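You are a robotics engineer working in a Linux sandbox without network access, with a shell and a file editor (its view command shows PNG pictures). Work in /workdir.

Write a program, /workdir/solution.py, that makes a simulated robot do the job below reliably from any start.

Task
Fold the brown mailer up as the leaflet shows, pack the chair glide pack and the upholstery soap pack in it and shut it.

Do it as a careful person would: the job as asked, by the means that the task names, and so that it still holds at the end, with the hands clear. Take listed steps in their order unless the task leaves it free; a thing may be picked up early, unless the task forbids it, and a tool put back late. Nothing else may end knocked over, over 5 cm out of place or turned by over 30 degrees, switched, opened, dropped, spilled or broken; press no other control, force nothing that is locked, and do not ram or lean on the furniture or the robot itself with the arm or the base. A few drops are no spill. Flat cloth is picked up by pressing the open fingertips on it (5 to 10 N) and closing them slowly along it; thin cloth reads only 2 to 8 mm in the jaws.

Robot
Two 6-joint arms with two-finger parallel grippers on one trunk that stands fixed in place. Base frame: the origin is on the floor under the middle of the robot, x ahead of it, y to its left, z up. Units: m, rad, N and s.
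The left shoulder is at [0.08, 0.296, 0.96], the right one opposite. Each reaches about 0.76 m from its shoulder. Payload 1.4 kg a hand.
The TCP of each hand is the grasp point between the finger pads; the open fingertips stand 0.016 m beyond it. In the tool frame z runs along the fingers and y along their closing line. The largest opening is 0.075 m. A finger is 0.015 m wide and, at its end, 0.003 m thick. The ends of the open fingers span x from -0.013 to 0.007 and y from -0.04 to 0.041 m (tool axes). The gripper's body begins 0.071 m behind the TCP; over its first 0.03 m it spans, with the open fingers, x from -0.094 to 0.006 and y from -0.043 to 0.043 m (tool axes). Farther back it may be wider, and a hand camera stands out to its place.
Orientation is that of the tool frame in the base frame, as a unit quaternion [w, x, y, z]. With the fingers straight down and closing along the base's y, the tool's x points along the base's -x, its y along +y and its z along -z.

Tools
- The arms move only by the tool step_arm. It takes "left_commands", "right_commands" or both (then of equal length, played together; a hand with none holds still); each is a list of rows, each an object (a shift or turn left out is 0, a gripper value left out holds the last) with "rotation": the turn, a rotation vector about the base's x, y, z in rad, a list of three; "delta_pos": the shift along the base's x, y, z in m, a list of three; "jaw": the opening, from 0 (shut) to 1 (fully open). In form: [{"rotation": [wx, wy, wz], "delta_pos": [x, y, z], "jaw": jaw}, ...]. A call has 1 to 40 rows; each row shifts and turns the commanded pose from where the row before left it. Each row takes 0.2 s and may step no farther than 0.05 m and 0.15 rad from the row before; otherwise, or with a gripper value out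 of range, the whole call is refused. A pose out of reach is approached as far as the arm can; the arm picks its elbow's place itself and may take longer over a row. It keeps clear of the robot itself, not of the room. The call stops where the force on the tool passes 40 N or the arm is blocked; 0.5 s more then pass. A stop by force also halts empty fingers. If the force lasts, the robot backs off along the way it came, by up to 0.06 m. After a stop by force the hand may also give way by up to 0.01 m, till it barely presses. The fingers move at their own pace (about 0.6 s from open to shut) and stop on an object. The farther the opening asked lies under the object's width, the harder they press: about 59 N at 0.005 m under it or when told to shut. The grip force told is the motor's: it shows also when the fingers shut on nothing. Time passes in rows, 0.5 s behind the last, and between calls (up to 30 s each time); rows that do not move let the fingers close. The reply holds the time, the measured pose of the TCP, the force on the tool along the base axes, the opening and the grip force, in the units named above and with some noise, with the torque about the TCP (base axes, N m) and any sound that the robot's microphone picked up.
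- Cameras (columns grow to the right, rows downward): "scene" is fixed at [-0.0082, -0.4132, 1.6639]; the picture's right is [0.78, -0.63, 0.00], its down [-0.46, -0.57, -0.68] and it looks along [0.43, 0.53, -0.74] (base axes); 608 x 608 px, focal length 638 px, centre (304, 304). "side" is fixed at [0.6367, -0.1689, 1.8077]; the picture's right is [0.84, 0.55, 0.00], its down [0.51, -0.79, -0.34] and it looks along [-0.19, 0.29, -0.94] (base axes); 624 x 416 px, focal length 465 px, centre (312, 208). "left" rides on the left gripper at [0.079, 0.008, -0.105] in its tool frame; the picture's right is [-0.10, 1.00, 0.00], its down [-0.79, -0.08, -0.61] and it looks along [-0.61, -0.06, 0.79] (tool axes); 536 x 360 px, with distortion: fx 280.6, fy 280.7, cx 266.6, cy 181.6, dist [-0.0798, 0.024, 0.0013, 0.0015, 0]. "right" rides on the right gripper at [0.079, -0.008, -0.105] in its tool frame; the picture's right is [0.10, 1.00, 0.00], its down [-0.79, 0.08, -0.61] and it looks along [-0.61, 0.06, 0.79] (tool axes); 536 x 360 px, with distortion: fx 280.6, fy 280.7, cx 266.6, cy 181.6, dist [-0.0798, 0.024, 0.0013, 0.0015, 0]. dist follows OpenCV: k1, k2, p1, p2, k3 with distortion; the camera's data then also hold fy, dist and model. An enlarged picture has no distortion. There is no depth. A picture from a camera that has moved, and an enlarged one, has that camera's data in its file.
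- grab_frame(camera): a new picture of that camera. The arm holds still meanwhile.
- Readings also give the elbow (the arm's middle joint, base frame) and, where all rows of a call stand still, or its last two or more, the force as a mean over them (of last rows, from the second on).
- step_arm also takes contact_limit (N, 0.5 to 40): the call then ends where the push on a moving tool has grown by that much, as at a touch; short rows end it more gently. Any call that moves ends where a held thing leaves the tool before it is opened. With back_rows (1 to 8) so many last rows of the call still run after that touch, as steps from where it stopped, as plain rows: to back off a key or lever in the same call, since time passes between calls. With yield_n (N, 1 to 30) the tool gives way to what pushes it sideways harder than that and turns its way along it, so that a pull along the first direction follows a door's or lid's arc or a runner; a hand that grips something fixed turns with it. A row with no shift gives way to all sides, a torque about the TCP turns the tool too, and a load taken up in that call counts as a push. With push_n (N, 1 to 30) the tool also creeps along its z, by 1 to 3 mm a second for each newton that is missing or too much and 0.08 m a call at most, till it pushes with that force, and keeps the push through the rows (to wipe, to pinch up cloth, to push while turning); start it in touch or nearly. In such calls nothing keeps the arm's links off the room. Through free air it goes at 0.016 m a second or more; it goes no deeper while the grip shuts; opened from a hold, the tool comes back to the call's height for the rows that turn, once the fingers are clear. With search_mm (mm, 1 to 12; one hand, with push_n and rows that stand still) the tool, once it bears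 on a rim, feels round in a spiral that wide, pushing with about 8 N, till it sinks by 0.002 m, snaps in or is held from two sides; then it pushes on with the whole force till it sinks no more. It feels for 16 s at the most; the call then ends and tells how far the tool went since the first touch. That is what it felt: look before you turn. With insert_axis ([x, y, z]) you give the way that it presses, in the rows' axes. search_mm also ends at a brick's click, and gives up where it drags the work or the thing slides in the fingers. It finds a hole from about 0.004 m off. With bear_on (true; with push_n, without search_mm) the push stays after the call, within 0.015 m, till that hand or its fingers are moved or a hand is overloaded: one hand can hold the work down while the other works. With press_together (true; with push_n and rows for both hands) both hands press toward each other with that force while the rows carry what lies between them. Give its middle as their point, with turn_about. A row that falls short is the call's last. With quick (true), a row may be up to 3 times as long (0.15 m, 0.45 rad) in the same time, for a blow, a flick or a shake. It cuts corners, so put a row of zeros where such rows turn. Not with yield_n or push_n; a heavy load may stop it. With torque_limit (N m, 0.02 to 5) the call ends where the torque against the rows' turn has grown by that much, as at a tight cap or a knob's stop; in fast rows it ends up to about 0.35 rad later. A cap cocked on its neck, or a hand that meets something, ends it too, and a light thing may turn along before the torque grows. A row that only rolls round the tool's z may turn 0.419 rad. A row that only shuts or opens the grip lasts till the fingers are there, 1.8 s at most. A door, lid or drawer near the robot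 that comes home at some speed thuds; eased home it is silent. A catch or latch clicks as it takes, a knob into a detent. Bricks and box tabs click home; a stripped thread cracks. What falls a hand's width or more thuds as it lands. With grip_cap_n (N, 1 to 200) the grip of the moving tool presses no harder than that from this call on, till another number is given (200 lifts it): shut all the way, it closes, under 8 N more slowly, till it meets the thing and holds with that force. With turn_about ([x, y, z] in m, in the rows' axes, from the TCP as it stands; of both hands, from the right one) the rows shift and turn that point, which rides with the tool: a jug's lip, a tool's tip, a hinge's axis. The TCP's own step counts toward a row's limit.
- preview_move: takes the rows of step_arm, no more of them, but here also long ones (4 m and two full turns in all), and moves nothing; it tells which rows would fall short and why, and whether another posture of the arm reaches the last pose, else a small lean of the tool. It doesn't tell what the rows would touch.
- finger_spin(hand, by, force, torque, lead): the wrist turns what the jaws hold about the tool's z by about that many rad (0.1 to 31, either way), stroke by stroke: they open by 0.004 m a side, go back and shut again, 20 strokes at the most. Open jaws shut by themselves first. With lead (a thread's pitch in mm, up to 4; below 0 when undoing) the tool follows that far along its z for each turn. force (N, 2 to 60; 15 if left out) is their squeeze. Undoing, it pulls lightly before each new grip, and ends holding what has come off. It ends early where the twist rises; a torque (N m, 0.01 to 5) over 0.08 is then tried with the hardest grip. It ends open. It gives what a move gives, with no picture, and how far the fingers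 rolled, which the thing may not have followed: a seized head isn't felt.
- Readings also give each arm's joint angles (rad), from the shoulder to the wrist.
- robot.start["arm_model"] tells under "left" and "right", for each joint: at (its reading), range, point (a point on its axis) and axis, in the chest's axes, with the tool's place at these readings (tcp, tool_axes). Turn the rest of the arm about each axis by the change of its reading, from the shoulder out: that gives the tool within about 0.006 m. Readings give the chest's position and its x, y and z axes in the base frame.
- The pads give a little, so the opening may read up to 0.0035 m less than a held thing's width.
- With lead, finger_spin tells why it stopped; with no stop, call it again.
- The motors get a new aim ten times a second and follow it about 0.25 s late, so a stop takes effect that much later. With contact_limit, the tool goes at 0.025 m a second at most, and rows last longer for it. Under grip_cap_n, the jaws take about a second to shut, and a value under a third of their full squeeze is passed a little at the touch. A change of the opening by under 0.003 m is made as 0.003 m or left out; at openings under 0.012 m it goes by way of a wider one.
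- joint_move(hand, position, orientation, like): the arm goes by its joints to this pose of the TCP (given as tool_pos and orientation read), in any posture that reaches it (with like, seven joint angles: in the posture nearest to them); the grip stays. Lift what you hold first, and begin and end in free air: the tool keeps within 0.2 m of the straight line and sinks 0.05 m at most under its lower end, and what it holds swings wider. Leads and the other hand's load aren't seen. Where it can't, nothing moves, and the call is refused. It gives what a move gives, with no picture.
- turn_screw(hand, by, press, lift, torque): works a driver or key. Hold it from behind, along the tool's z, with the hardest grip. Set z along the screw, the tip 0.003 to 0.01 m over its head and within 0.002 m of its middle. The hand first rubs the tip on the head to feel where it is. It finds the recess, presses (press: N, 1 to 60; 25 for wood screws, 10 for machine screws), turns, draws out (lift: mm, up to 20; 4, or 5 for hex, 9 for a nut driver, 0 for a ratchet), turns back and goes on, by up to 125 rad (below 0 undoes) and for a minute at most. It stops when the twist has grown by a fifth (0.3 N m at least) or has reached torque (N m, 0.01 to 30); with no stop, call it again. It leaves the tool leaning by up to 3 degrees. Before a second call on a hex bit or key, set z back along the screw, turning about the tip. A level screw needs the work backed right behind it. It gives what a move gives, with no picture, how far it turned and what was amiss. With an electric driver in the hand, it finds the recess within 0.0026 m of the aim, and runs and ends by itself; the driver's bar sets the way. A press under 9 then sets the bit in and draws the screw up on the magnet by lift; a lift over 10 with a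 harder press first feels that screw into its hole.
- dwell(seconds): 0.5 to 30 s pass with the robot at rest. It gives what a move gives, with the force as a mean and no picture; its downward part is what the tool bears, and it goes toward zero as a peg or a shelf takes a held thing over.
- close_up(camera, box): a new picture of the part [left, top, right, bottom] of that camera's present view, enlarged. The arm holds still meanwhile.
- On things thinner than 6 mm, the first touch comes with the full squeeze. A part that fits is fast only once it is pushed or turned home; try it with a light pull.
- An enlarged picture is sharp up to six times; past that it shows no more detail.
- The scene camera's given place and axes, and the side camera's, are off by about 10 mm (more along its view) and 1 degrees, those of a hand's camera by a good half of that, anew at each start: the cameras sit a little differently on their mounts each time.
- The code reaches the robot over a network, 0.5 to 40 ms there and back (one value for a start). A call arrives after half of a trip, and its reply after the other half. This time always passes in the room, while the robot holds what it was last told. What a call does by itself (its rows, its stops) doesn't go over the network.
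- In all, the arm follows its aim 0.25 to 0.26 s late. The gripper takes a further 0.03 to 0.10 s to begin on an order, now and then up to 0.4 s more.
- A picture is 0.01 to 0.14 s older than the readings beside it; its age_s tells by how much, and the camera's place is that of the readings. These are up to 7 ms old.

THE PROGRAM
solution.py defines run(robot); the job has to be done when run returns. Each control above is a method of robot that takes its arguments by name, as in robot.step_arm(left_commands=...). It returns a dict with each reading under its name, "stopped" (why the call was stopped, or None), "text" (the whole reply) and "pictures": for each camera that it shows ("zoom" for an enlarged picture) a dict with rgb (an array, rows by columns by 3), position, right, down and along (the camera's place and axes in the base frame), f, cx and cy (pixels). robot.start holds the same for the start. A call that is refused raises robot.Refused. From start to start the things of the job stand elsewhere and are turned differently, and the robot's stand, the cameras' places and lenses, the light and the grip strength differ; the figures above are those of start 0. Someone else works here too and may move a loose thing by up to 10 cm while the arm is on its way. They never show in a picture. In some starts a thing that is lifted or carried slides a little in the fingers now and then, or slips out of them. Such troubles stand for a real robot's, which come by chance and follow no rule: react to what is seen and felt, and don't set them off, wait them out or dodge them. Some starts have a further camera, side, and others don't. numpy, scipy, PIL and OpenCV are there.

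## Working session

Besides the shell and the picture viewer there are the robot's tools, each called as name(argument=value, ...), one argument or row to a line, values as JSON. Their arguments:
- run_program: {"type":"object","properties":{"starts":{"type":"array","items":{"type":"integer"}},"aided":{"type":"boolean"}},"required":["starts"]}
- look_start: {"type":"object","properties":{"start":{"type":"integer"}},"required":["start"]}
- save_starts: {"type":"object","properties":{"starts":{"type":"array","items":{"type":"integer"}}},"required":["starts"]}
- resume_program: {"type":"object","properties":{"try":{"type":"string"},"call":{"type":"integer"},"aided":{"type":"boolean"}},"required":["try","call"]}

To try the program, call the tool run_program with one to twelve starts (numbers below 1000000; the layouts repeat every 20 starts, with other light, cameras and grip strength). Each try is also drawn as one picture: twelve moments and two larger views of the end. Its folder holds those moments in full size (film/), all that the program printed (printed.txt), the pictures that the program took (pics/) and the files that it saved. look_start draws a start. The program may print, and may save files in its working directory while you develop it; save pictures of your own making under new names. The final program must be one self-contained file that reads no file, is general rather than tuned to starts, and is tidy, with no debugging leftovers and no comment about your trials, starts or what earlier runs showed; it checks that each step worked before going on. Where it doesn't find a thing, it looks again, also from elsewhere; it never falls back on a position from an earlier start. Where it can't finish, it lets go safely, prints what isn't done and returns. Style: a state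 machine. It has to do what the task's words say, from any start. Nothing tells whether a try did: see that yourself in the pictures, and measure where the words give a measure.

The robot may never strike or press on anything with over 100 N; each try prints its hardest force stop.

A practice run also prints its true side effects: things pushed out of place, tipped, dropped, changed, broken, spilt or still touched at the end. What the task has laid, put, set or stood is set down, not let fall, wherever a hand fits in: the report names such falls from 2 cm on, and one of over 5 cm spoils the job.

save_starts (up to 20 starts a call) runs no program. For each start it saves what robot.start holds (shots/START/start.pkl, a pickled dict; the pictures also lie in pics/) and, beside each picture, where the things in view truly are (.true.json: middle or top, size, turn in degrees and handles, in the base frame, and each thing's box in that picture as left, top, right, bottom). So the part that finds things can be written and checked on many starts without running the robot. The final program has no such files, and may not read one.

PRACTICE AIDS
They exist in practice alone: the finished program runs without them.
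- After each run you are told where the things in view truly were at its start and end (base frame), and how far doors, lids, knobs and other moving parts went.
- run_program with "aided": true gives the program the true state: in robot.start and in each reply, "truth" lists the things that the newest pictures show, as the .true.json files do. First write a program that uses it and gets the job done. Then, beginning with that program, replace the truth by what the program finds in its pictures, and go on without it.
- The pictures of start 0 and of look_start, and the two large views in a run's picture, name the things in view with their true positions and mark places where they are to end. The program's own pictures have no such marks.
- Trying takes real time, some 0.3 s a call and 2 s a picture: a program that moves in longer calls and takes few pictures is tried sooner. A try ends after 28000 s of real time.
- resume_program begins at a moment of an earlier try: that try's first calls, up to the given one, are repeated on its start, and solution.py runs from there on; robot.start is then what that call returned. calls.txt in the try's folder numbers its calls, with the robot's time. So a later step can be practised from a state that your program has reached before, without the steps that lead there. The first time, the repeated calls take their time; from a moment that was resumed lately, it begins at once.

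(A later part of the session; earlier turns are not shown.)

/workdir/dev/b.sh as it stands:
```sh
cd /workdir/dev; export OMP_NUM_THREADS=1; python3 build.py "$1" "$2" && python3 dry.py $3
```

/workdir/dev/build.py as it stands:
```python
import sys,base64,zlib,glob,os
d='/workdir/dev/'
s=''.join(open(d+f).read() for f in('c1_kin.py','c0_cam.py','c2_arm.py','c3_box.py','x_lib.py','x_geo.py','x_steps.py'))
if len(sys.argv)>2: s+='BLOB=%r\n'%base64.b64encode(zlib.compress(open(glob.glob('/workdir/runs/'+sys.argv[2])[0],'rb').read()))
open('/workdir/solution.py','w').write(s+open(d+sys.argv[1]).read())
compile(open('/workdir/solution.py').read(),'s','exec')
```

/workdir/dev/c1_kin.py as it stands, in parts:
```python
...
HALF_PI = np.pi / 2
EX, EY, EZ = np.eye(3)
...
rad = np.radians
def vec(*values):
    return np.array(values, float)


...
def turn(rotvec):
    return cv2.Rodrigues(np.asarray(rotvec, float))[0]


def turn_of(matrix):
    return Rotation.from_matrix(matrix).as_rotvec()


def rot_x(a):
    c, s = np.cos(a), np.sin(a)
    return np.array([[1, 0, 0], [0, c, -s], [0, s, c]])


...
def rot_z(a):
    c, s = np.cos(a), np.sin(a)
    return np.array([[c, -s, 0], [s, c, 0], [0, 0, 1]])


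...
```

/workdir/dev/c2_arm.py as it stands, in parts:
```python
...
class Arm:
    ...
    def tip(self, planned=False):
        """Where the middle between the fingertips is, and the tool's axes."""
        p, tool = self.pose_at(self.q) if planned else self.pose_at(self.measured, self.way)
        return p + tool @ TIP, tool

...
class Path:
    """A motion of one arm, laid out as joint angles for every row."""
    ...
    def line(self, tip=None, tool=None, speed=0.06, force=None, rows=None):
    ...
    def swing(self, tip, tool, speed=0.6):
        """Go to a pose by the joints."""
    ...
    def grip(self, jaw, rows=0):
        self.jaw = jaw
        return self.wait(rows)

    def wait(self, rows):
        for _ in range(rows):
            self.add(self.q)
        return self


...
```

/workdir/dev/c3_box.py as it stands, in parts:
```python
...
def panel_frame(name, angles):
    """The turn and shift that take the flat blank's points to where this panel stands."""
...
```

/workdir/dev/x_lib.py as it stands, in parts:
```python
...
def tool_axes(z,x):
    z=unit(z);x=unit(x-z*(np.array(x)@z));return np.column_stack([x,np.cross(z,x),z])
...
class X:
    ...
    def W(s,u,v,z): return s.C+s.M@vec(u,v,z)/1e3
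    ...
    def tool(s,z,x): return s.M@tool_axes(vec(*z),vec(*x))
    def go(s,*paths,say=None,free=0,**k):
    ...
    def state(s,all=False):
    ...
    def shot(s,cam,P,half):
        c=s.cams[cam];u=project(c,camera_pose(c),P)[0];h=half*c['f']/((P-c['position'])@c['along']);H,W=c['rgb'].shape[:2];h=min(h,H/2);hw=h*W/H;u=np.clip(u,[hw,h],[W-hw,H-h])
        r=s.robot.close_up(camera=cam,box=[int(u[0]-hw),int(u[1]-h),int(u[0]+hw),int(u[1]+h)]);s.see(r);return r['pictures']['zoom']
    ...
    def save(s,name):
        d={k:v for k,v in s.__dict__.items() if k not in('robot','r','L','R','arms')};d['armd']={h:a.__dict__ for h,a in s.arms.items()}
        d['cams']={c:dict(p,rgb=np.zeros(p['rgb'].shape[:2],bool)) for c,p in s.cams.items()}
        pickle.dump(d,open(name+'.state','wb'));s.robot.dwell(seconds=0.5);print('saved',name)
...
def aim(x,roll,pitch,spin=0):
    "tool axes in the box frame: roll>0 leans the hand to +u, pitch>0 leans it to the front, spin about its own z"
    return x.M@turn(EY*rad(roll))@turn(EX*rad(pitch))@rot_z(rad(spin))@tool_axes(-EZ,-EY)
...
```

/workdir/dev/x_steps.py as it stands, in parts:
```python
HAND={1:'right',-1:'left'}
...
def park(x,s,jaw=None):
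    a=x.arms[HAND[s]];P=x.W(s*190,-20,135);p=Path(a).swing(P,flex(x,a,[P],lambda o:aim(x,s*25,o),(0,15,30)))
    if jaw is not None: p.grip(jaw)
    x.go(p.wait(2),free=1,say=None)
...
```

resume_program(
  try="019_start9",
  call=36,
  aided=true,
)

```text
start 9: the program ran to its end; ended at 153 s after 29 calls; force stops 0; side effects: mailer is still touched; picture: runs/043_start9/film.png
truly, at the start (base frame, m): brown mailer middle [0.471, 0.198, 0.742], turned -90.0 degrees; chair glide pack middle [0.703, -0.254, 0.749], turned -159.0 degrees; brown mailer inside top [0.475, 0.198, 0.743], turned -90.0 degrees; upholstery soap pack middle [0.686, -0.116, 0.749], turned -6.0 degrees; green cloth middle [0.403, 0.527, 0.763], its own corners [[0.314, 0.554, 0.742], [0.399, 0.488, 0.741], [0.333, 0.481, 0.747], [0.495, 0.652, 0.745]], 22% lying open; brown mailer left front ear middle [0.385, 0.313, 0.742], turned to -0.0 degrees (shut 90.0, open 0.0); brown mailer left inner wall middle [0.472, 0.392, 0.741], turned to 0.0 degrees (shut 90.0, open 0.0); white tray middle [0.435, -0.235, 0.752], turned -90.0 degrees; brown mailer left wall top middle [0.471, 0.357, 0.742], turned to 0.0 degrees (shut 90.0, open 0.0); teal lint roller middle [0.55, 0.455, 0.832], turned -90.0 degrees; brown mailer left outer wall middle [0.471, 0.323, 0.742], turned to -0.0 degrees (shut 90.0, open 0.0); sticky roll middle [0.55, 0.555, 0.79], turned -90.0 degrees; brown mailer front wall middle [0.383, 0.198, 0.742], turned to 0.0 degrees (shut 90.0, open 0.0); brown mailer left back ear middle [0.558, 0.312, 0.742], turned to 0.0 degrees (shut 90.0, open 0.0); clear cover middle [0.635, 0.525, 0.8], turned -90.0 degrees
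truly, at the end (base frame, m): brown mailer middle [0.471, 0.198, 0.741], turned -90.0 degrees; chair glide pack middle [0.703, -0.254, 0.749], turned -159.0 degrees; brown mailer inside top [0.475, 0.198, 0.743], turned -90.0 degrees; upholstery soap pack middle [0.686, -0.116, 0.749], turned -6.0 degrees; brown mailer right outer wall middle [0.47, 0.073, 0.741], turned to 0.0 degrees (shut 90.0, open 0.0); brown mailer left front ear middle [0.386, 0.314, 0.742], turned to -0.0 degrees (shut 90.0, open 0.0); brown mailer right back ear middle [0.557, 0.082, 0.742], turned to 0.0 degrees (shut 90.0, open 0.0); brown mailer front wall middle [0.384, 0.199, 0.742], turned to 1.0 degrees (shut 90.0, open 0.0); brown mailer back wall middle [0.559, 0.197, 0.741], turned to 0.0 degrees (shut 90.0, open 0.0); brown mailer right wall top middle [0.47, 0.038, 0.742], turned to -0.0 degrees (shut 90.0, open 0.0); brown mailer right front ear middle [0.384, 0.084, 0.742], turned to 0.0 degrees (shut 90.0, open 0.0); brown mailer right inner wall middle [0.47, 0.004, 0.742], turned to -0.0 degrees (shut 90.0, open 0.0); brown mailer left outer wall middle [0.472, 0.323, 0.742], turned to 0.0 degrees (shut 90.0, open 0.0); brown mailer right lid wing middle [0.645, 0.091, 0.741], turned to 0.0 degrees (shut 90.0, open 0.0); brown mailer left wall top middle [0.473, 0.358, 0.742], turned to 0.0 degrees (shut 90.0, open 0.0); brown mailer lid middle [0.646, 0.197, 0.742], turned to -0.0 degrees (shut 90.0, open 0.0)
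truly, parts that move: brown mailer left front ear turns from 90 (shut) to 0 (open) degrees: -0 at the start, -0 to -0 on the way, -0 at the end; brown mailer left inner wall turns from 90 (shut) to 0 (open) degrees: 0 at the start, 0 to 0 on the way, 0 at the end; brown mailer left wall top turns from 90 (shut) to 0 (open) degrees: 0 at the start, 0 to 0 on the way, 0 at the end; brown mailer left outer wall turns from 90 (shut) to 0 (open) degrees: -0 at the start, -0 to 0.1 on the way, 0 at the end; brown mailer front wall turns from 90 (shut) to 0 (open) degrees: 0 at the start, 0 to 1.1 on the way, 1 at the end; brown mailer left back ear turns from 90 (shut) to 0 (open) degrees: 0 at the start, 0 to 0 on the way, 0 at the end; brown mailer back wall turns from 90 (shut) to 0 (open) degrees: 0 at the start, 0 to 0 on the way, 0 at the end; brown mailer right outer wall turns from 90 (shut) to 0 (open) degrees: 0 at the start, 0 to 0 on the way, 0 at the end
7,3 in l (-62,-97,3) d(-0,-0,1) 
down l (-62,-97,2) d(-0,-1,-1) 
lift l (-56,-64,37) d(7,27,9) 
rest l (-63,-98,32) d(-1,5,1) 
7,4.5 in l (-63,-96,3) d(-1,1,0) 
down l (-63,-96,2) d(-1,0,-0) 
lift l (-53,-56,37) d(9,35,13) 
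rest l (-63,-101,30) d(-1,3,-1) 
12,3 in l (-62,-96,5) d(-0,1,1) 
down l (-62,-97,4) d(0,0,-0) 
lift l (-54,-67,38) d(8,25,10) 
rest l (-64,-105,33) d(-2,-1,0) 
20,3 in l (-62,-98,9) d(0,0,2) 
down l (-61,-99,7) d(1,-1,-0) 
lift l (-52,-67,44) d(10,25,13) F=1
rest l (-62,-105,36) d(0,0,0) 
30,3 in l (-64,-108,11) d(-3,-9,-0) F[-12.0, 0.4, 15.2] 
down l (-64,-109,10) d(-2,-9,-1) F[-10.5, -0.2, 16.3] 
lift l (-55,-74,48) d(7,20,14) 
rest l (-63,-106,40) d(-1,1,1)
```

```bash
cd /workdir; cat >> dev/x_steps.py <<'E'
def grab(x,s,ang,twist=0,v=0,r=36):
    "pinch the hook that rests at ang; twist>0 leans the hand to the front"
    a=x.arms[HAND[s]];T=aim(x,s*(90-ang-4),0);y=T[:,1]*np.sign(T[:,1]@x.M@EX);T=turn(y*rad(twist))@T
    P=x.W(s*(157+r*np.cos(rad(ang+2))),v,1.5+r*np.sin(rad(ang+2)))
    x.go(Path(a).swing(P-T[:,2]*.07,T).grip(.5,3),free=1)
    x.go(Path(a).line(P).wait(1).grip(0,6),say='pinch',grip_cap_n=30)
def stick(x,c,m,B,t):
    "closed finger behind the tuck; base pose c,m; t tilt of the base"
    A,o=panel_frame('lid',{'back':B});w=B+t;el=28;yaw=np.interp(w,[55,155],[15,20])
    back=x.M@vec(np.cos(rad(el))*np.cos(rad(yaw)),-np.cos(rad(el))*np.sin(rad(yaw)),np.sin(rad(el)))
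    cam=x.M@rot_x(rad(np.interp(w,[55,155],[20,70])))@-EY
    return c+m@(A@vec(52,250,np.interp(w,[55,120,155],[-14,-7,-3]))+o)/1e3,tool_axes(-back,cam)
E
cat > dev/e18.py <<'E'
@guarded
def run(x,L,R):
    park(x,-1);grab(x,-1,38,-15)
    C0,M0=x.C,x.M;rel=M0.T@(L.tip(True)[0]-C0),M0.T@L.tip(True)[1];x.C,x.M=vec(.43,.095,.74),rot_z(-HALF_PI);H=vec(0,-.0565,0)
    def base(f,psi):
        m=turn(f*turn_of(x.M@M0.T))@M0;t=rot_x(rad(psi));return C0+f*(x.C-C0)+m@(H-t@H),m@t
    def lp(p,f,psi,rows=1): c,m=base(f,psi);p.line(c+m@rel[0],m@rel[1],rows=rows)
    p=Path(L)
    for f in np.linspace(0,1,9)[1:]: lp(p,f,0)
    x.go(p.wait(1),say='moved');TT=60
    for a,b in((0,30),(30,TT)):
        p=Path(L)
        for t in np.linspace(a,b,9)[1:]: lp(p,1,t)
        x.go(p.wait(2),say=f'tilt{b}')
    P,T=stick(x,*base(1,TT),-9,TT)
    x.go(Path(R).swing(P-T[:,2]*.1,T).grip(0,3),free=1);x.go(Path(R).line(P).wait(1),say='behind');x.shot('side',x.W(0,40,100),.3);x.robot.dwell(seconds=10)
    for a,b in((0,.5),(.5,1)):
        pl,pr=Path(L),Path(R)
        for f in np.linspace(a,b,9)[1:]: t=TT*(1-f);lp(pl,1,t);pr.line(*stick(x,*base(1,t),-9+f*99,t),rows=1)
        x.go(pl.wait(2),pr.wait(2),say=f'down{b}')
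    def sw(a,b):
        p=Path(R)
        for t in np.linspace(a,b,15)[1:]: p.line(*stick(x,x.C,x.M,t,0),rows=1)
        return p
    x.go(sw(90,157).wait(2),say='over');x.shot('side',x.W(0,0,50),.3);x.robot.dwell(seconds=25)
    p=sw(157,80);x.go(p.line(p.tip-p.tool[:,2]*.09).wait(2),say='off');park(x,1)
    x.shot('side',x.W(0,0,50),.25);print(x.state(1));x.save('back')
E
dev/b.sh e18.py '033*/wing.state'
```

```text
dry ok 77 s
None: l:joint=8
```

```bash
cd /workdir; ls; ls dev; wc -l dev/*.py; cat dev/b.sh; cat dev/e18.py
```

```text
dev
pics
runs
shots
solution.py
start0
v
an.py
b.sh
base.py
build.py
c0_cam.py
c1_kin.py
c2_arm.py
c3_box.py
dry.py
e1.py
e10.py
e11.py
e12.py
e13.py
e14.py
e15.py
e16.py
e17.py
e18.py
e2.py
e3.py
e4.py
e5.py
e6.py
e7.py
e8.py
e9.py
fitcol.py
k0.py
k1.py
lay.py
m.sh
mont.py
plot.py
prev.pkl
rect.py
res9.pkl
stats.py
t.py
t2.py
t3.py
vis0.py
x_geo.py
x_lib.py
x_steps.py
   18 dev/an.py
   52 dev/base.py
    6 dev/build.py
   20 dev/c0_cam.py
  121 dev/c1_kin.py
  191 dev/c2_arm.py
   53 dev/c3_box.py
   25 dev/dry.py
   11 dev/e1.py
   19 dev/e10.py
   19 dev/e11.py
   33 dev/e12.py
    8 dev/e13.py
    4 dev/e14.py
   22 dev/e15.py
   16 dev/e16.py
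   16 dev/e17.py
   27 dev/e18.py
   18 dev/e2.py
   19 dev/e3.py
   28 dev/e4.py
   21 dev/e5.py
   15 dev/e6.py
   15 dev/e7.py
   18 dev/e8.py
   21 dev/e9.py
   19 dev/fitcol.py
   20 dev/k0.py
   10 dev/k1.py
   26 dev/lay.py
   16 dev/mont.py
   11 dev/plot.py
   12 dev/rect.py
   17 dev/stats.py
   10 dev/t.py
   29 dev/t2.py
   14 dev/t3.py
   58 dev/vis0.py
   40 dev/x_geo.py
  188 dev/x_lib.py
  111 dev/x_steps.py
 1397 total
cd /workdir/dev; export OMP_NUM_THREADS=1; python3 build.py "$1" "$2" && python3 dry.py $3
@guarded
def run(x,L,R):
    park(x,-1);grab(x,-1,38,-15)
    C0,M0=x.C,x.M;rel=M0.T@(L.tip(True)[0]-C0),M0.T@L.tip(True)[1];x.C,x.M=vec(.43,.095,.74),rot_z(-HALF_PI);H=vec(0,-.0565,0)
    def base(f,psi):
        m=turn(f*turn_of(x.M@M0.T))@M0;t=rot_x(rad(psi));return C0+f*(x.C-C0)+m@(H-t@H),m@t
    def lp(p,f,psi,rows=1): c,m=base(f,psi);p.line(c+m@rel[0],m@rel[1],rows=rows)
    p=Path(L)
    for f in np.linspace(0,1,9)[1:]: lp(p,f,0)
    x.go(p.wait(1),say='moved');TT=60
    for a,b in((0,30),(30,TT)):
        p=Path(L)
        for t in np.linspace(a,b,9)[1:]: lp(p,1,t)
        x.go(p.wait(2),say=f'tilt{b}')
    P,T=stick(x,*base(1,TT),-9,TT)
    x.go(Path(R).swing(P-T[:,2]*.1,T).grip(0,3),free=1);x.go(Path(R).line(P).wait(1),say='behind');x.shot('side',x.W(0,40,100),.3);x.robot.dwell(seconds=10)
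    for a,b in((0,.5),(.5,1)):
        pl,pr=Path(L),Path(R)
        for f in np.linspace(a,b,9)[1:]: t=TT*(1-f);lp(pl,1,t);pr.line(*stick(x,*base(1,t),-9+f*99,t),rows=1)
        x.go(pl.wait(2),pr.wait(2),say=f'down{b}')
    def sw(a,b):
        p=Path(R)
        for t in np.linspace(a,b,15)[1:]: p.line(*stick(x,x.C,x.M,t,0),rows=1)
        return p
    x.go(sw(90,157).wait(2),say='over');x.shot('side',x.W(0,0,50),.3);x.robot.dwell(seconds=25)
    p=sw(157,80);x.go(p.line(p.tip-p.tool[:,2]*.09).wait(2),say='off');park(x,1)
    x.shot('side',x.W(0,0,50),.25);print(x.state(1));x.save('back')
```

```bash
cd /workdir/dev; cat x_steps.py; cat x_lib.py
```

```text
HAND={1:'right',-1:'left'}
def flex(x,a,pts,make,opts,need=.12):
    "first of the options for which all points are well in reach"
    best=None
    for o in opts:
        m=min(joint_margin(a.joints_for(p,make(o))) for p in pts)
        if m>=need: return make(o)
        if best is None or m>best[0]: best=m,o
    return make(best[1])
def rise(p,z,x):
    "back out along the fingers to the height z"
    h=x.W(0,0,z)[2]-p.tip[2]
    return p.line(p.tip-p.tool[:,2]*h/-p.tool[2,2],speed=.1) if h>0 else p
def park(x,s,jaw=None):
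    a=x.arms[HAND[s]];P=x.W(s*190,-20,135);p=Path(a).swing(P,flex(x,a,[P],lambda o:aim(x,s*25,o),(0,15,30)))
    if jaw is not None: p.grip(jaw)
    x.go(p.wait(2),free=1,say=None)
def press(x,s,u,v,f=8,roll=20,pitches=(0,10,20,30,40),spin=0):
    a=x.arms[HAND[s]];T=flex(x,a,[x.W(u,v,3),x.W(u,v,60)],lambda o:aim(x,s*roll,o,s*spin),pitches)
    x.go(Path(a).swing(x.W(u,v,3)-T[:,2]*.115,T).grip(0,3),free=1)
    x.go(Path(a).line(x.W(u,v,3),speed=.08).line(force=[0,0,-f],rows=2).wait(1))
def unpress(x,s): x.go(rise(Path(x.arms[HAND[s]]).line(force=[0,0,0],rows=2),100,x))
def raise_inner(x,s):
    a=x.arms[HAND[s]];J=.6;dz=0
    T=flex(x,a,[x.W(s*u,0,z) for u,z in((210,0),(125,60))],lambda o:aim(x,s*4,o),(0,10,20,30,40))
    P=lambda u,z:pad(x,(s*u,0,z+dz),T,(-s,0,0),J);F=lambda f,d=0:x.M@[-s*f,0,-d]
    x.go(Path(a).grip(J).swing(P(229,50),T).wait(2),free=1)
    x.go(Path(a).line(P(229,8)).line(P(228,0),force=F(0,2.5),rows=4).line(P(224,0),force=F(3,2),rows=6).wait(2),say='in')
    dz=(a.tip()[0]-P(224,0))[2]*1e3
    x.go(Path(a).line(P(223,24),force=F(3),rows=5).wait(1),say='up')
    x.go(Path(a).line(P(223,13),force=F(2),rows=5).line(P(230,13),force=F(0),rows=5).line(P(228,0),force=F(0,2),rows=5).line(P(223,0),force=F(3,1),rows=6).wait(1))
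    p=Path(a)
    for t in np.arange(5,101,5): p.line(P(160+63*np.cos(rad(t)),56*np.sin(rad(min(t,55)))),force=F(3 if t<70 else 1),rows=1)
    x.go(p.wait(2),say='raised')
    x.go(rise(Path(a).line(P(185,50),force=F(0)),100,x).wait(1),say='free')
def grab_inner(x,s,ang,pitch,v=0):
    a=x.arms[HAND[s]];T=aim(x,s*25,0);T=turn(T[:,1]*np.sign(T[:,1]@x.M@EX)*rad(pitch))@T;at=lambda r,t:x.W(s*(158+r*np.cos(rad(t))),v,1.5+r*np.sin(rad(t)))
    P=at(38,(ang+65)/2);x.go(Path(a).swing(P-T[:,2]*.07,T).grip(.6,3),free=1)
    x.go(Path(a).line(P).grip(0,1).line(at(38,65),rows=3).wait(3),say='pinch',grip_cap_n=20)
def let_go(x,s,z=110,jaw=.6):
    p=Path(x.arms[HAND[s]]).grip(jaw,5);x.go(rise(p,z,x))
def pry(x,s,E,n,Ln,tops=(40,55),second=100,spin=0,tilts=(0,10,20,30),J=.6,N=4.5,lean=7):
    "E: edge point (u,v); n: inward direction; Ln: reach from the crease"
    a=x.arms[HAND[s]];n=vec(*n,0);H=vec(*E,0)+n*Ln;side=np.cross(n,EZ);ax=EX if abs(n[0])>.5 else EY*s
    make=lambda o:x.M@turn(side*rad(lean))@turn(ax*rad(o))@x.M.T@aim(x,0,0,spin)
    T=flex(x,a,[x.W(*(H-n*(Ln-15))),x.W(*(H+n*35+EZ*60))],make,tilts);dz=0
    P=lambda r,z:pad(x,H-n*r+EZ*(z+dz),T,n,J);F=lambda f,d=0,t=0:x.M@(n*f*np.cos(rad(t))-EZ*(d+f*np.sin(rad(t))))
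    arc=lambda t,m=0:P(Ln*np.cos(rad(t)),Ln*np.sin(rad(t))-m)
    x.go(Path(a).grip(J).swing(P(Ln+6,50),T).wait(2),free=1)
    x.go(Path(a).line(P(Ln+6,8)).wait(1))
    for k,top in enumerate(tops):
        p=Path(a).line(P(Ln+5,0),force=F(0,2.5),rows=4).line(P(Ln,0),force=F(N,2),rows=5).wait(1)
        if k==0: x.go(p.wait(1),say='in');print(np.degrees(turn_of(x.M.T@a.tip()[1]@aim(x,0,0,spin).T@x.M)).round(1));p=Path(a)
        for t in np.linspace(0,top,6)[1:]: p.line(arc(t),force=F(N,0,t/2),rows=1)
        x.go(p.wait(4),say=f'lift{top}')
        x.go(Path(a).line(arc(top/2),force=F(1),rows=3).line(P(Ln+7,Ln*.35),force=F(0),rows=3).line(P(Ln+6,8),rows=2),say='rest')
    if second:
        p=Path(a).line(P(Ln+5,1))
        for t in np.linspace(20,second,15): p.line(arc(t,Ln*.34-1),force=F(2*(t<60)),rows=1)
        x.go(p.wait(6),say='second');x.go(Path(a).line(arc(50,Ln*.3)))
    x.go(rise(Path(a),100,x).wait(1),say='free')
def wing_pose(x,s,th,el,yaw=0,depth=28,v=180):
    A,t=panel_frame('lid',{'back':th});U,r,n=(x.M@A).T
    back=x.M@vec(s*np.cos(rad(el))*np.cos(rad(yaw)),-np.cos(rad(el))*np.sin(rad(yaw)),np.sin(rad(el)))
    w=unit(back-r*(back@r));y=np.cross(w,r);T=np.column_stack([np.cross(y,-back),y,-back])
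    if T[:,0]@r>0: T=T@rot_z(np.pi)
    return x.C+x.M@(A@vec(s*82.5,v,1.5)+t)/1e3+w*depth/1e3,T
def move(x,s,ang,cx,cy,pitch=10):
    grab_inner(x,s,ang,pitch*s);x.go(carry(x,Path(x.arms[HAND[s]]),vec(cx,cy,.74),rot_z(-HALF_PI)).wait(2));let_go(x,s);park(x,s);look(x);x.pose()
def WB(x,s,th):
    if s<0: return wing_pose(x,-1,th,np.interp(th,[0,112],[47,45]),15,26,180)
    return wing_pose(x,1,th,np.interp(th,[55,160],[30,33]),np.interp(th,[55,100,160],[5,10,30]),22,182)
def swing_back(x,s,a,b):
    p=Path(x.arms[HAND[s]])
    for t in np.linspace(a,b,int(abs(b-a)/5)+1)[1:]: p.line(*WB(x,s,t),rows=1)
    return p
def take_wing(x,s,th):
    a=x.arms[HAND[s]];P,T=WB(x,s,th)
    if s>0: P=x.W(*on_panel('right wing',{'back':th,'right wing':8},104.5,182))
    x.go(Path(a).swing(P-T[:,2]*.07,T).grip(.7,3),free=1)
    x.go(Path(a).line(P).grip(0,4).line(WB(x,s,th)[0],rows=3).wait(2),say='pinch',grip_cap_n=3)
def drop_wing(x,s,a,b):
    p=swing_back(x,s,a,b).grip(.7,5);x.go(p.line(p.tip-p.tool[:,2]*.07).wait(2),say='off',grip_cap_n=20)
def fold_over(x,s,H,n,r,t0,t1,spin,lean,tilt=0,hold=25,z0=12):
    "closed finger takes a wall from t0 over to t1; H point on the crease, n inward"
    a=x.arms[HAND[s]];n=vec(*n,0);H=vec(*H,1.5);ax=EX if abs(n[0])>.5 else EY*s
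    T=x.M@turn(np.cross(n,EZ)*rad(lean))@turn(ax*rad(tilt))@x.M.T@aim(x,0,0,spin)
    def P(t):
        c,sn=np.cos(rad(t)),np.sin(rad(t));d=-n*c+EZ*sn;o=-n*sn-EZ*c
        if t>=90: return x.W(*(H+d*r+o*1.5-n*3*sn))
        return x.W(*(H+d*np.interp(t,[50,90],[63,r])-n*5-EZ*np.interp(t,[50,90],[15,0])))
    S=P(t0)-x.M@n*.012;x.go(Path(a).swing(S+EZ*.06,T).grip(0,3),free=1);x.go(Path(a).line(S))
    for u,v in((t0,90),(90,t1)):
        p=Path(a)
        for t in np.linspace(u,v,13): p.line(P(t))
        x.go(p.wait(2),say=f'over{v}')
    x.robot.dwell(seconds=hold);p=Path(a)
    for t in np.linspace(t1,95,7)[1:]: p.line(P(t))
    p.line(p.tip-x.M@n*.012);x.go(p.line(p.tip+EZ*.05).wait(2),say='left')
def grab(x,s,ang,twist=0,v=0,r=36):
    "pinch the hook that rests at ang; twist>0 leans the hand to the front"
    a=x.arms[HAND[s]];T=aim(x,s*(90-ang-4),0);y=T[:,1]*np.sign(T[:,1]@x.M@EX);T=turn(y*rad(twist))@T
    P=x.W(s*(157+r*np.cos(rad(ang+2))),v,1.5+r*np.sin(rad(ang+2)))
    x.go(Path(a).swing(P-T[:,2]*.07,T).grip(.5,3),free=1)
    x.go(Path(a).line(P).wait(1).grip(0,6),say='pinch',grip_cap_n=30)
def stick(x,c,m,B,t):
    "closed finger behind the tuck; base pose c,m; t tilt of the base"
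    A,o=panel_frame('lid',{'back':B});w=B+t;el=28;yaw=np.interp(w,[55,155],[15,20])
    back=x.M@vec(np.cos(rad(el))*np.cos(rad(yaw)),-np.cos(rad(el))*np.sin(rad(yaw)),np.sin(rad(el)))
    cam=x.M@rot_x(rad(np.interp(w,[55,155],[20,70])))@-EY
    return c+m@(A@vec(52,250,np.interp(w,[55,120,155],[-14,-7,-3]))+o)/1e3,tool_axes(-back,cam)
# ---- experiment helpers
import pickle,base64,zlib,time
np.set_printoptions(precision=4,suppress=True,linewidth=200)
half=[(0,-108),(5.5,-109.5),(9.5,-113.5),(11,-119),(90.3,-119)]+[(u,-v) for u,v in EAR[::-1]]+[(93.3,-56.5),(98,-57.8),(156.3,-57.8),(156.3,-53.9),(223,-50.6),(223,50.6),(156.3,53.9),(156.3,57.8),(98,57.8),(93.3,56.5)]+EAR+[(90.3,119.4),(82.5,119.4)]+WING+[(82.5,229.5),]+TUCK
OUT=np.array(half+[(-u,v) for u,v in half[::-1][:-1]])/1e3
SLOTS=[np.array([(u-2.2,v-11.7),(u-2.2,v+11.7),(u+2.2,v+11.7),(u+2.2,v-11.7)])/1e3 for u in(-86.3,86.3) for v in(-29.7,29.7)]
def samples(polys,step=0.004):
    P=[];N=[];I=[];k=0
    for poly in polys:
        for a,b in zip(poly,np.roll(poly,-1,0)):
            L=np.linalg.norm(b-a);k+=1
            if L<0.004: continue
            n=max(1,int((L-0.003)/step));t=(np.arange(n)+.5)/n
            d=(b-a)/L
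            for s in t: P.append(a+d*(0.0015+s*(L-0.003)));N.append([d[1],-d[0]]);I.append(k)
    P=np.array(P);N=np.array(N);return np.c_[P,0*P[:,0]],np.c_[N,0*N[:,0]],np.array(I)
def brown(rgb):
    f=rgb.astype('f4');g=cv2.GaussianBlur(f,(0,0),1.5)+4
    lr=np.log(g[...,0]/g[...,2]);lg=np.log(g[...,1]/g[...,2])
    n=np.percentile(lr,25);k=np.abs(lr-n)<0.08;n=np.median(lr[k]);m=np.median(lg[k])
    a=lr-n;b=lg-m
    mask=(a>0.25)&(b>0.35*a)&(b<0.85*a)&(a<0.9)
    return f[...,0]*0.7+f[...,1]*0.3-0.0*f[...,2],mask
def fit(c,Rc,t,P,N,valid,sched=(30,30,20,20,12,8,5,3,3,2,2),dbg=None):
    F,mask=brown(c['rgb']);mk=cv2.GaussianBlur(mask.astype('f4'),(0,0),1.0);Fs=cv2.GaussianBlur(F,(0,0),0.6)
    for L in sched:
        u=project(c,(Rc,t),P);T=np.cross(N,[0,0,1]);tt=project(c,(Rc,t),P+T*1e-4)-u;n0=project(c,(Rc,t),P+N*1e-4)-u
        n=np.c_[tt[:,1],-tt[:,0]];n/=np.linalg.norm(n,axis=1)[:,None]+1e-12;n*=np.sign((n*n0).sum(1))[:,None]
        s=np.arange(-L-1,L+1.01,0.5);X=u[:,None]+s[None,:,None]*n[:,None]
        sm=lambda im,o=1:map_coordinates(im,[X[...,1]-.5,X[...,0]-.5],order=o,mode='constant')
        V=sm(valid.astype('f4'))>0.99
        I=sm(mk if L>3 else Fs);g=(I[:,:-2]-I[:,2:])*V[:,:-2]*V[:,2:]
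        if L>3: g=g*np.exp(-(s[1:-1]/L)**2*.5)
        j=np.clip(g.argmax(1),1,g.shape[1]-2);i=np.arange(len(j));a,b,d=g[i,j-1],g[i,j],g[i,j+1]
        r=s[1:-1][j]+0.5*np.clip(0.5*(a-d)/(a-2*b+d-1e-9),-1,1)
        good=(b>(0.15 if L>3 else 6))&(b>=a)&(b>=d)&(a!=0)&(d!=0)
        J=np.zeros((len(P),6))
        for k in range(6):
            e=np.zeros(6);e[k]=1e-5;J[:,k]=((project(c,(turn(e[3:])@Rc,t+e[:3]),P)-u)*n).sum(1)/1e-5
        x=np.zeros(6);sig=max(0.4,L/5)
        for _ in range(6):
            w=good/(1+((r-J@x)/sig)**2)/sig**2;A=J.T@(J*w[:,None]);x=np.linalg.solve(A+np.diag([1/.003**2]*3+[1/.02**2]*3)*(1 if L>3 else 0.01),J.T@(w*r))
        Rc=turn(x[3:])@Rc;t=t+x[:3];r=r-J@x
    if dbg is not None:
        im=cv2.resize(c['rgb'][...,::-1],None,fx=2,fy=2,interpolation=cv2.INTER_CUBIC)
        for p,k in zip(project(c,(Rc,t),P),good): cv2.circle(im,(int(np.clip(p[0]*2,-9,9999)),int(np.clip(p[1]*2,-9,9999))),1,(0,255,0) if k else (0,0,255),-1)
        dbg.append(im)
    return Rc,t,A,r,good,n,w
FING=np.array([[(.005,0,.016),(-.008,0,.016),(.005,.002,.016),(-.008,.002,.016),(.007,.008,-.013),(-.036,.008,-.013),(-.036,0,-.013),(.007,0,-.013)],
 [(.007,.008,-.013),(-.036,.008,-.013),(-.036,0,-.013),(.007,0,-.013),(.008,.022,-.058),(-.085,.022,-.05),(-.085,0,-.05),(.008,0,-.058)]])
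def hand_mask(arm,pic,grow=13):
    m=np.zeros(pic['rgb'].shape[:2],'u1');e=arm.errors;pose=(turn(e[33:36])@arm.mount[0],arm.mount[1]+e[30:33])
    for s in(1,-1):
        for F in FING: cv2.fillConvexPoly(m,cv2.convexHull(project(pic,pose,(F+[0,arm.width/2,0])*[1,s,1]).astype('i4')),1)
    B=np.array([(x,y,z) for x in(.008,-.09) for y in(-.062,.062) for z in(-.056,-.075)])
    cv2.fillConvexPoly(m,cv2.convexHull(project(pic,pose,B).astype('i4')),1)
    return cv2.dilate(m,np.ones((grow,grow)))==0
def tool_axes(z,x):
    z=unit(z);x=unit(x-z*(np.array(x)@z));return np.column_stack([x,np.cross(z,x),z])
SHORT={'front wall':'F','back wall':'B','lid':'L','tuck flap':'T','left front ear':'lfe','right front ear':'rfe','left back ear':'lbe','right back ear':'rbe','left outer wall':'lo','right outer wall':'ro','left wall top':'lt','right wall top':'rt','left inner wall':'li','right inner wall':'ri','left lid wing':'lw','right lid wing':'rw'}
nums=lambda v:'('+','.join(f'{a:.0f}' for a in v)+')'
class X:
    def __init__(s,robot):
        s.robot=robot;s.arms={h:Arm(h,robot.start) for h in SIDE};s.L=s.arms['left'];s.R=s.arms['right'];s.obs={h:[] for h in SIDE};s.T={};s.see(robot.start);s.cams={c:p for c,p in robot.start['pictures'].items() if c not in SIDE};s.calls=0
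        s.pose()
    def see(s,r):
        s.fresh=[t['name'] for t in r.get('truth',[])]
        for t in r.get('truth',[]): s.T[t['name']]=t
    def pose(s):
        if DRY: return
        m=s.T['brown mailer'];s.C=vec(*m['centre'][:2],0.74);s.M=rot_z(rad(m['yaw']))
    def W(s,u,v,z): return s.C+s.M@vec(u,v,z)/1e3
    def loc(s,p): return (s.M.T@(p-s.C)*1e3).round(1)
    def tool(s,z,x): return s.M@tool_axes(vec(*z),vec(*x))
    def go(s,*paths,say=None,free=0,**k):
        q0=[p.arm.q for p in paths];ang=k.pop('ang',None)
        if DRY:
            w=check(s,paths,ang)
            if w: WARN.append(f'{say}: {w}')
        r=play(s.robot,s.arms.values(),*paths,**k);s.see(r);s.r=r
        if free:
            for p,q in zip(paths,q0): p.arm.learn_lag(q)
        for k in r:
            if 'reach' in k or 'sound' in k or 'heard' in k or 'clear' in k: print('   !',k,r[k])
        if any('reach' in k for k in r): raise Unfinished('short')
        if say is not None: print(say,*[f"{p.arm.hand[0]} {nums(s.loc(p.arm.tip()[0]))} d{nums(s.M.T@(p.arm.tip()[0]-p.tip)*1e3)}"+(f" F{r[p.arm.hand+'_wrist_force']}" if np.abs(r[p.arm.hand+'_wrist_force']).max()>12 else '') for p in paths],s.state())
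        return r
    def state(s,all=False):
        m=s.T['brown mailer'];d=s.loc(vec(*m['centre']));dy=np.degrees(wrap(rad(m['yaw'])-np.arctan2(s.M[1,0],s.M[0,0])));old=s.__dict__.setdefault('old',{});o=[]
        if 'brown mailer' not in s.fresh: o.append('?')
        if np.abs(d-[0,0,1.5]).max()>1.6 or abs(dy)>1.1 or m['tilt']: o.append(f"box{d} y{dy:.0f} t{m['tilt']}")
        for k,v in SHORT.items():
            a=s.T['brown mailer '+k]['now'] if 'brown mailer '+k in s.fresh else None
            for e in('left','right') if a is None and v in'BF' else():
                n=f"brown mailer {e} {k.split()[0]} ear"
                if n in s.fresh: d=s.M.T@s.T[n]['axis'];d=d*np.sign(d[2]+1e-9);a=np.degrees(np.arctan2(d[2],d[1]*(1 if v=='B' else -1)))%179.9
            if a is not None:
                if abs(a-(0 if all else old.get(v,0)))>=1: o.append(f'{v}={a:.0f}');old[v]=a
        return ' '.join(o)
    def shot(s,cam,P,half):
        c=s.cams[cam];u=project(c,camera_pose(c),P)[0];h=half*c['f']/((P-c['position'])@c['along']);H,W=c['rgb'].shape[:2];h=min(h,H/2);hw=h*W/H;u=np.clip(u,[hw,h],[W-hw,H-h])
        r=s.robot.close_up(camera=cam,box=[int(u[0]-hw),int(u[1]-h),int(u[0]+hw),int(u[1]+h)]);s.see(r);return r['pictures']['zoom']
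    def calibrate(s,h,n=8):
        a=s.arms[h];rng=np.random.default_rng(1);P0,N0,_=samples([OUT]+SLOTS);P=s.W(0,0,3)+P0@s.M.T;N=N0@s.M.T;cand=[]
        while len(cand)<150:
            tilt=rng.uniform(0,0.8);az=rng.uniform(-np.pi,np.pi);R=turn([tilt*np.cos(az),tilt*np.sin(az),0])@rot_z(rng.uniform(-2.2,2.2)+(0 if h=='left' else 1))@DOWN
            cam=R@[0.079,0,-0.105];d=R@[-0.3,0,0.95]
            if d[2]>-0.6: continue
            z=rng.uniform(0.81,0.9);aim=s.W(rng.uniform(-80,80),rng.uniform(-30,100),0);p=aim+d*(z+cam[2]-aim[2])/d[2]-cam;q=inverse(h,p,R);w=p-R@WRIST_TO_TCP
            if joint_margin(q)<0.12 or p[1]>0.33 or (p+cam)[0]<0.22 or (p+cam)[2]<0.84 or p[0]>s.C[0]+0.15 or w[1]>0.36 or w[0]<0.23 or w[0]>s.C[0]+0.18: continue
            cand.append((q,p,R))
        Q=np.array([c[0] for c in cand]);pick=[int(np.abs(Q-a.q).sum(1).argmin())]
        while len(pick)<n: pick.append(int(np.min([np.linalg.norm((Q-Q[i])*[1,1,1,1,1,.6],axis=1) for i in pick],0).argmax()))
        while pick:
            i=min(pick,key=lambda i:np.abs(Q[i]-a.q).max());pick.remove(i);q,p,R=cand[i];q0=a.q
            s.go(Path(a).grip(0).swing(p+R@TIP,R).wait(4),free=1)
            pic=s.robot.grab_frame(camera=h)['pictures'][h];R0,t0=a.camera_at(a.measured,a.way)
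            Rc,t,A,r,good,_,_=fit(pic,R0,t0,P,N,hand_mask(a,pic))
            if good.sum()>100 and np.median(np.abs(r[good]))<0.3: s.obs[h].append((a.measured,a.way,Rc,t,gravity_torques(h,a.measured)));s.solve(a)
            else: print('bad view',good.sum())
        print(h,'cal rms',s.solve(a))
    def solve(s,a):
        def f(e):
            o=[]
            for q,w,Rc,t,g in s.obs[a.hand]:
                R,p=a.camera_at(q,w,e,g);d=turn_of(Rc@R.T);o+=[(t-p+np.cross(d,R[:,2]*0.15))/0.0005,d/0.002]
            return np.concatenate(o+[(e-ERROR_MEAN)/ERROR_SPREAD])
        for _ in range(2):
            e=a.errors;r=f(e);J=np.array([(f(e+d*1e-6)-r)/1e-6 for d in np.eye(36)]).T;a.errors=e-np.linalg.lstsq(J,r,rcond=None)[0]
        return f(a.errors)[:-36].std().round(2)
    def save(s,name):
        d={k:v for k,v in s.__dict__.items() if k not in('robot','r','L','R','arms')};d['armd']={h:a.__dict__ for h,a in s.arms.items()}
        d['cams']={c:dict(p,rgb=np.zeros(p['rgb'].shape[:2],bool)) for c,p in s.cams.items()}
        pickle.dump(d,open(name+'.state','wb'));s.robot.dwell(seconds=0.5);print('saved',name)
    @staticmethod
    def load(robot,blob):
        d=pickle.loads(zlib.decompress(base64.b64decode(blob)));s=X.__new__(X);s.arms={}
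        for h,v in d.pop('armd').items(): s.arms[h]=Arm.__new__(Arm);s.arms[h].__dict__.update(v)
        s.__dict__.update(d);s.robot=robot;s.L=s.arms['left'];s.R=s.arms['right'];return s
def pry(x,arm,n,cam,jaw=.5):
    "n: push direction (mailer frame), cam: side of the camera"
    n=vec(*n);cam=vec(*cam);side=np.cross(n,EZ)
    def pose(P,al,be=0,ga=0):
        T=tool_axes(-EZ,cam);s=-np.sign(T[:,1]@n)
        T=turn(np.cross(n,cam)*rad(ga))@T
        T=turn(np.cross(EZ,cam)*rad(be))@T
        T=turn(side*rad(al))@T
        T=x.M@T
        return x.W(*P)-T@(vec(-.002,s*jaw*.0375,.016)-TIP)+EZ*.002*np.sin(rad(al)),T
    return pose
DRY=False;WARN=[]

def pad(x,P,T,n,jaw):
    "tip middle for which the pad that faces n has its end at P"
    s=-np.sign(T[:,1]@(x.M@vec(*n)));return x.W(*P)-T[:,1]*s*jaw*.0375
def hold(x,arm,u,v,z,cam=(0,-1,0),f=15):
    T=x.tool(z,cam);x.go(Path(arm).grip(0).swing(x.W(u,v,45),T).wait(2),free=1)
    x.go(Path(arm).line(x.W(u,v,3)).line(force=[0,0,-f],rows=3).wait(1))
def unhold(x,arm,h=.04):
    p=Path(arm).line(force=[0,0,0],rows=2);x.go(p.line(p.tip+EZ*h))
def look(x,u=0,v=40,h=.3): x.shot('side',x.W(u,v,0),h)
def guarded(f):
    def run(robot):
        x=X.load(robot,BLOB)
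        try: f(x,x.L,x.R)
        except Unfinished as e:
            if DRY: raise
            print('UNFINISHED',e,x.state(1));look(x)
    return run
def aim(x,roll,pitch,spin=0):
    "tool axes in the box frame: roll>0 leans the hand to +u, pitch>0 leans it to the front, spin about its own z"
    return x.M@turn(EY*rad(roll))@turn(EX*rad(pitch))@rot_z(rad(spin))@tool_axes(-EZ,-EY)
def carry(x,p,C,M,steps=8,speed=.05,pivot=None):
    "move the pinched box to a new pose"
    rel=x.M.T@(p.tip-x.C),x.M.T@p.tool;w=turn_of(M@x.M.T)
    for f in np.arange(1,steps+1)/steps:
        m=turn(f*w)@x.M;p.line(x.C+f*(C-x.C)+m@rel[0],m@rel[1],speed=speed)
    x.C,x.M=C,M;return p
def swivel(p,point,w,steps=6):
    t,T=p.tip,p.tool
    for f in np.arange(1,steps+1)/steps: r=turn(w*f);p.line(point+r@(t-point),r@T)
    return p
def pinch_inner(x,a,s,ang,roll,pitch):
    T=aim(x,s*roll,pitch);at=lambda r,t:x.W(s*(158+r*np.cos(rad(t))),0,1.5+r*np.sin(rad(t)))
    P=at(35,ang);x.go(Path(a).grip(.6).swing(P-T[:,2]*.055,T).wait(1),free=1)
    x.go(Path(a).line(P).grip(0,1).line(at(35,90-roll),rows=3).wait(3),say='pinch')
def let_go(x,a,jaw=.6,h=.055):
    p=Path(a).grip(jaw,4);x.go(p.line(p.tip-p.tool[:,2]*h))
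```

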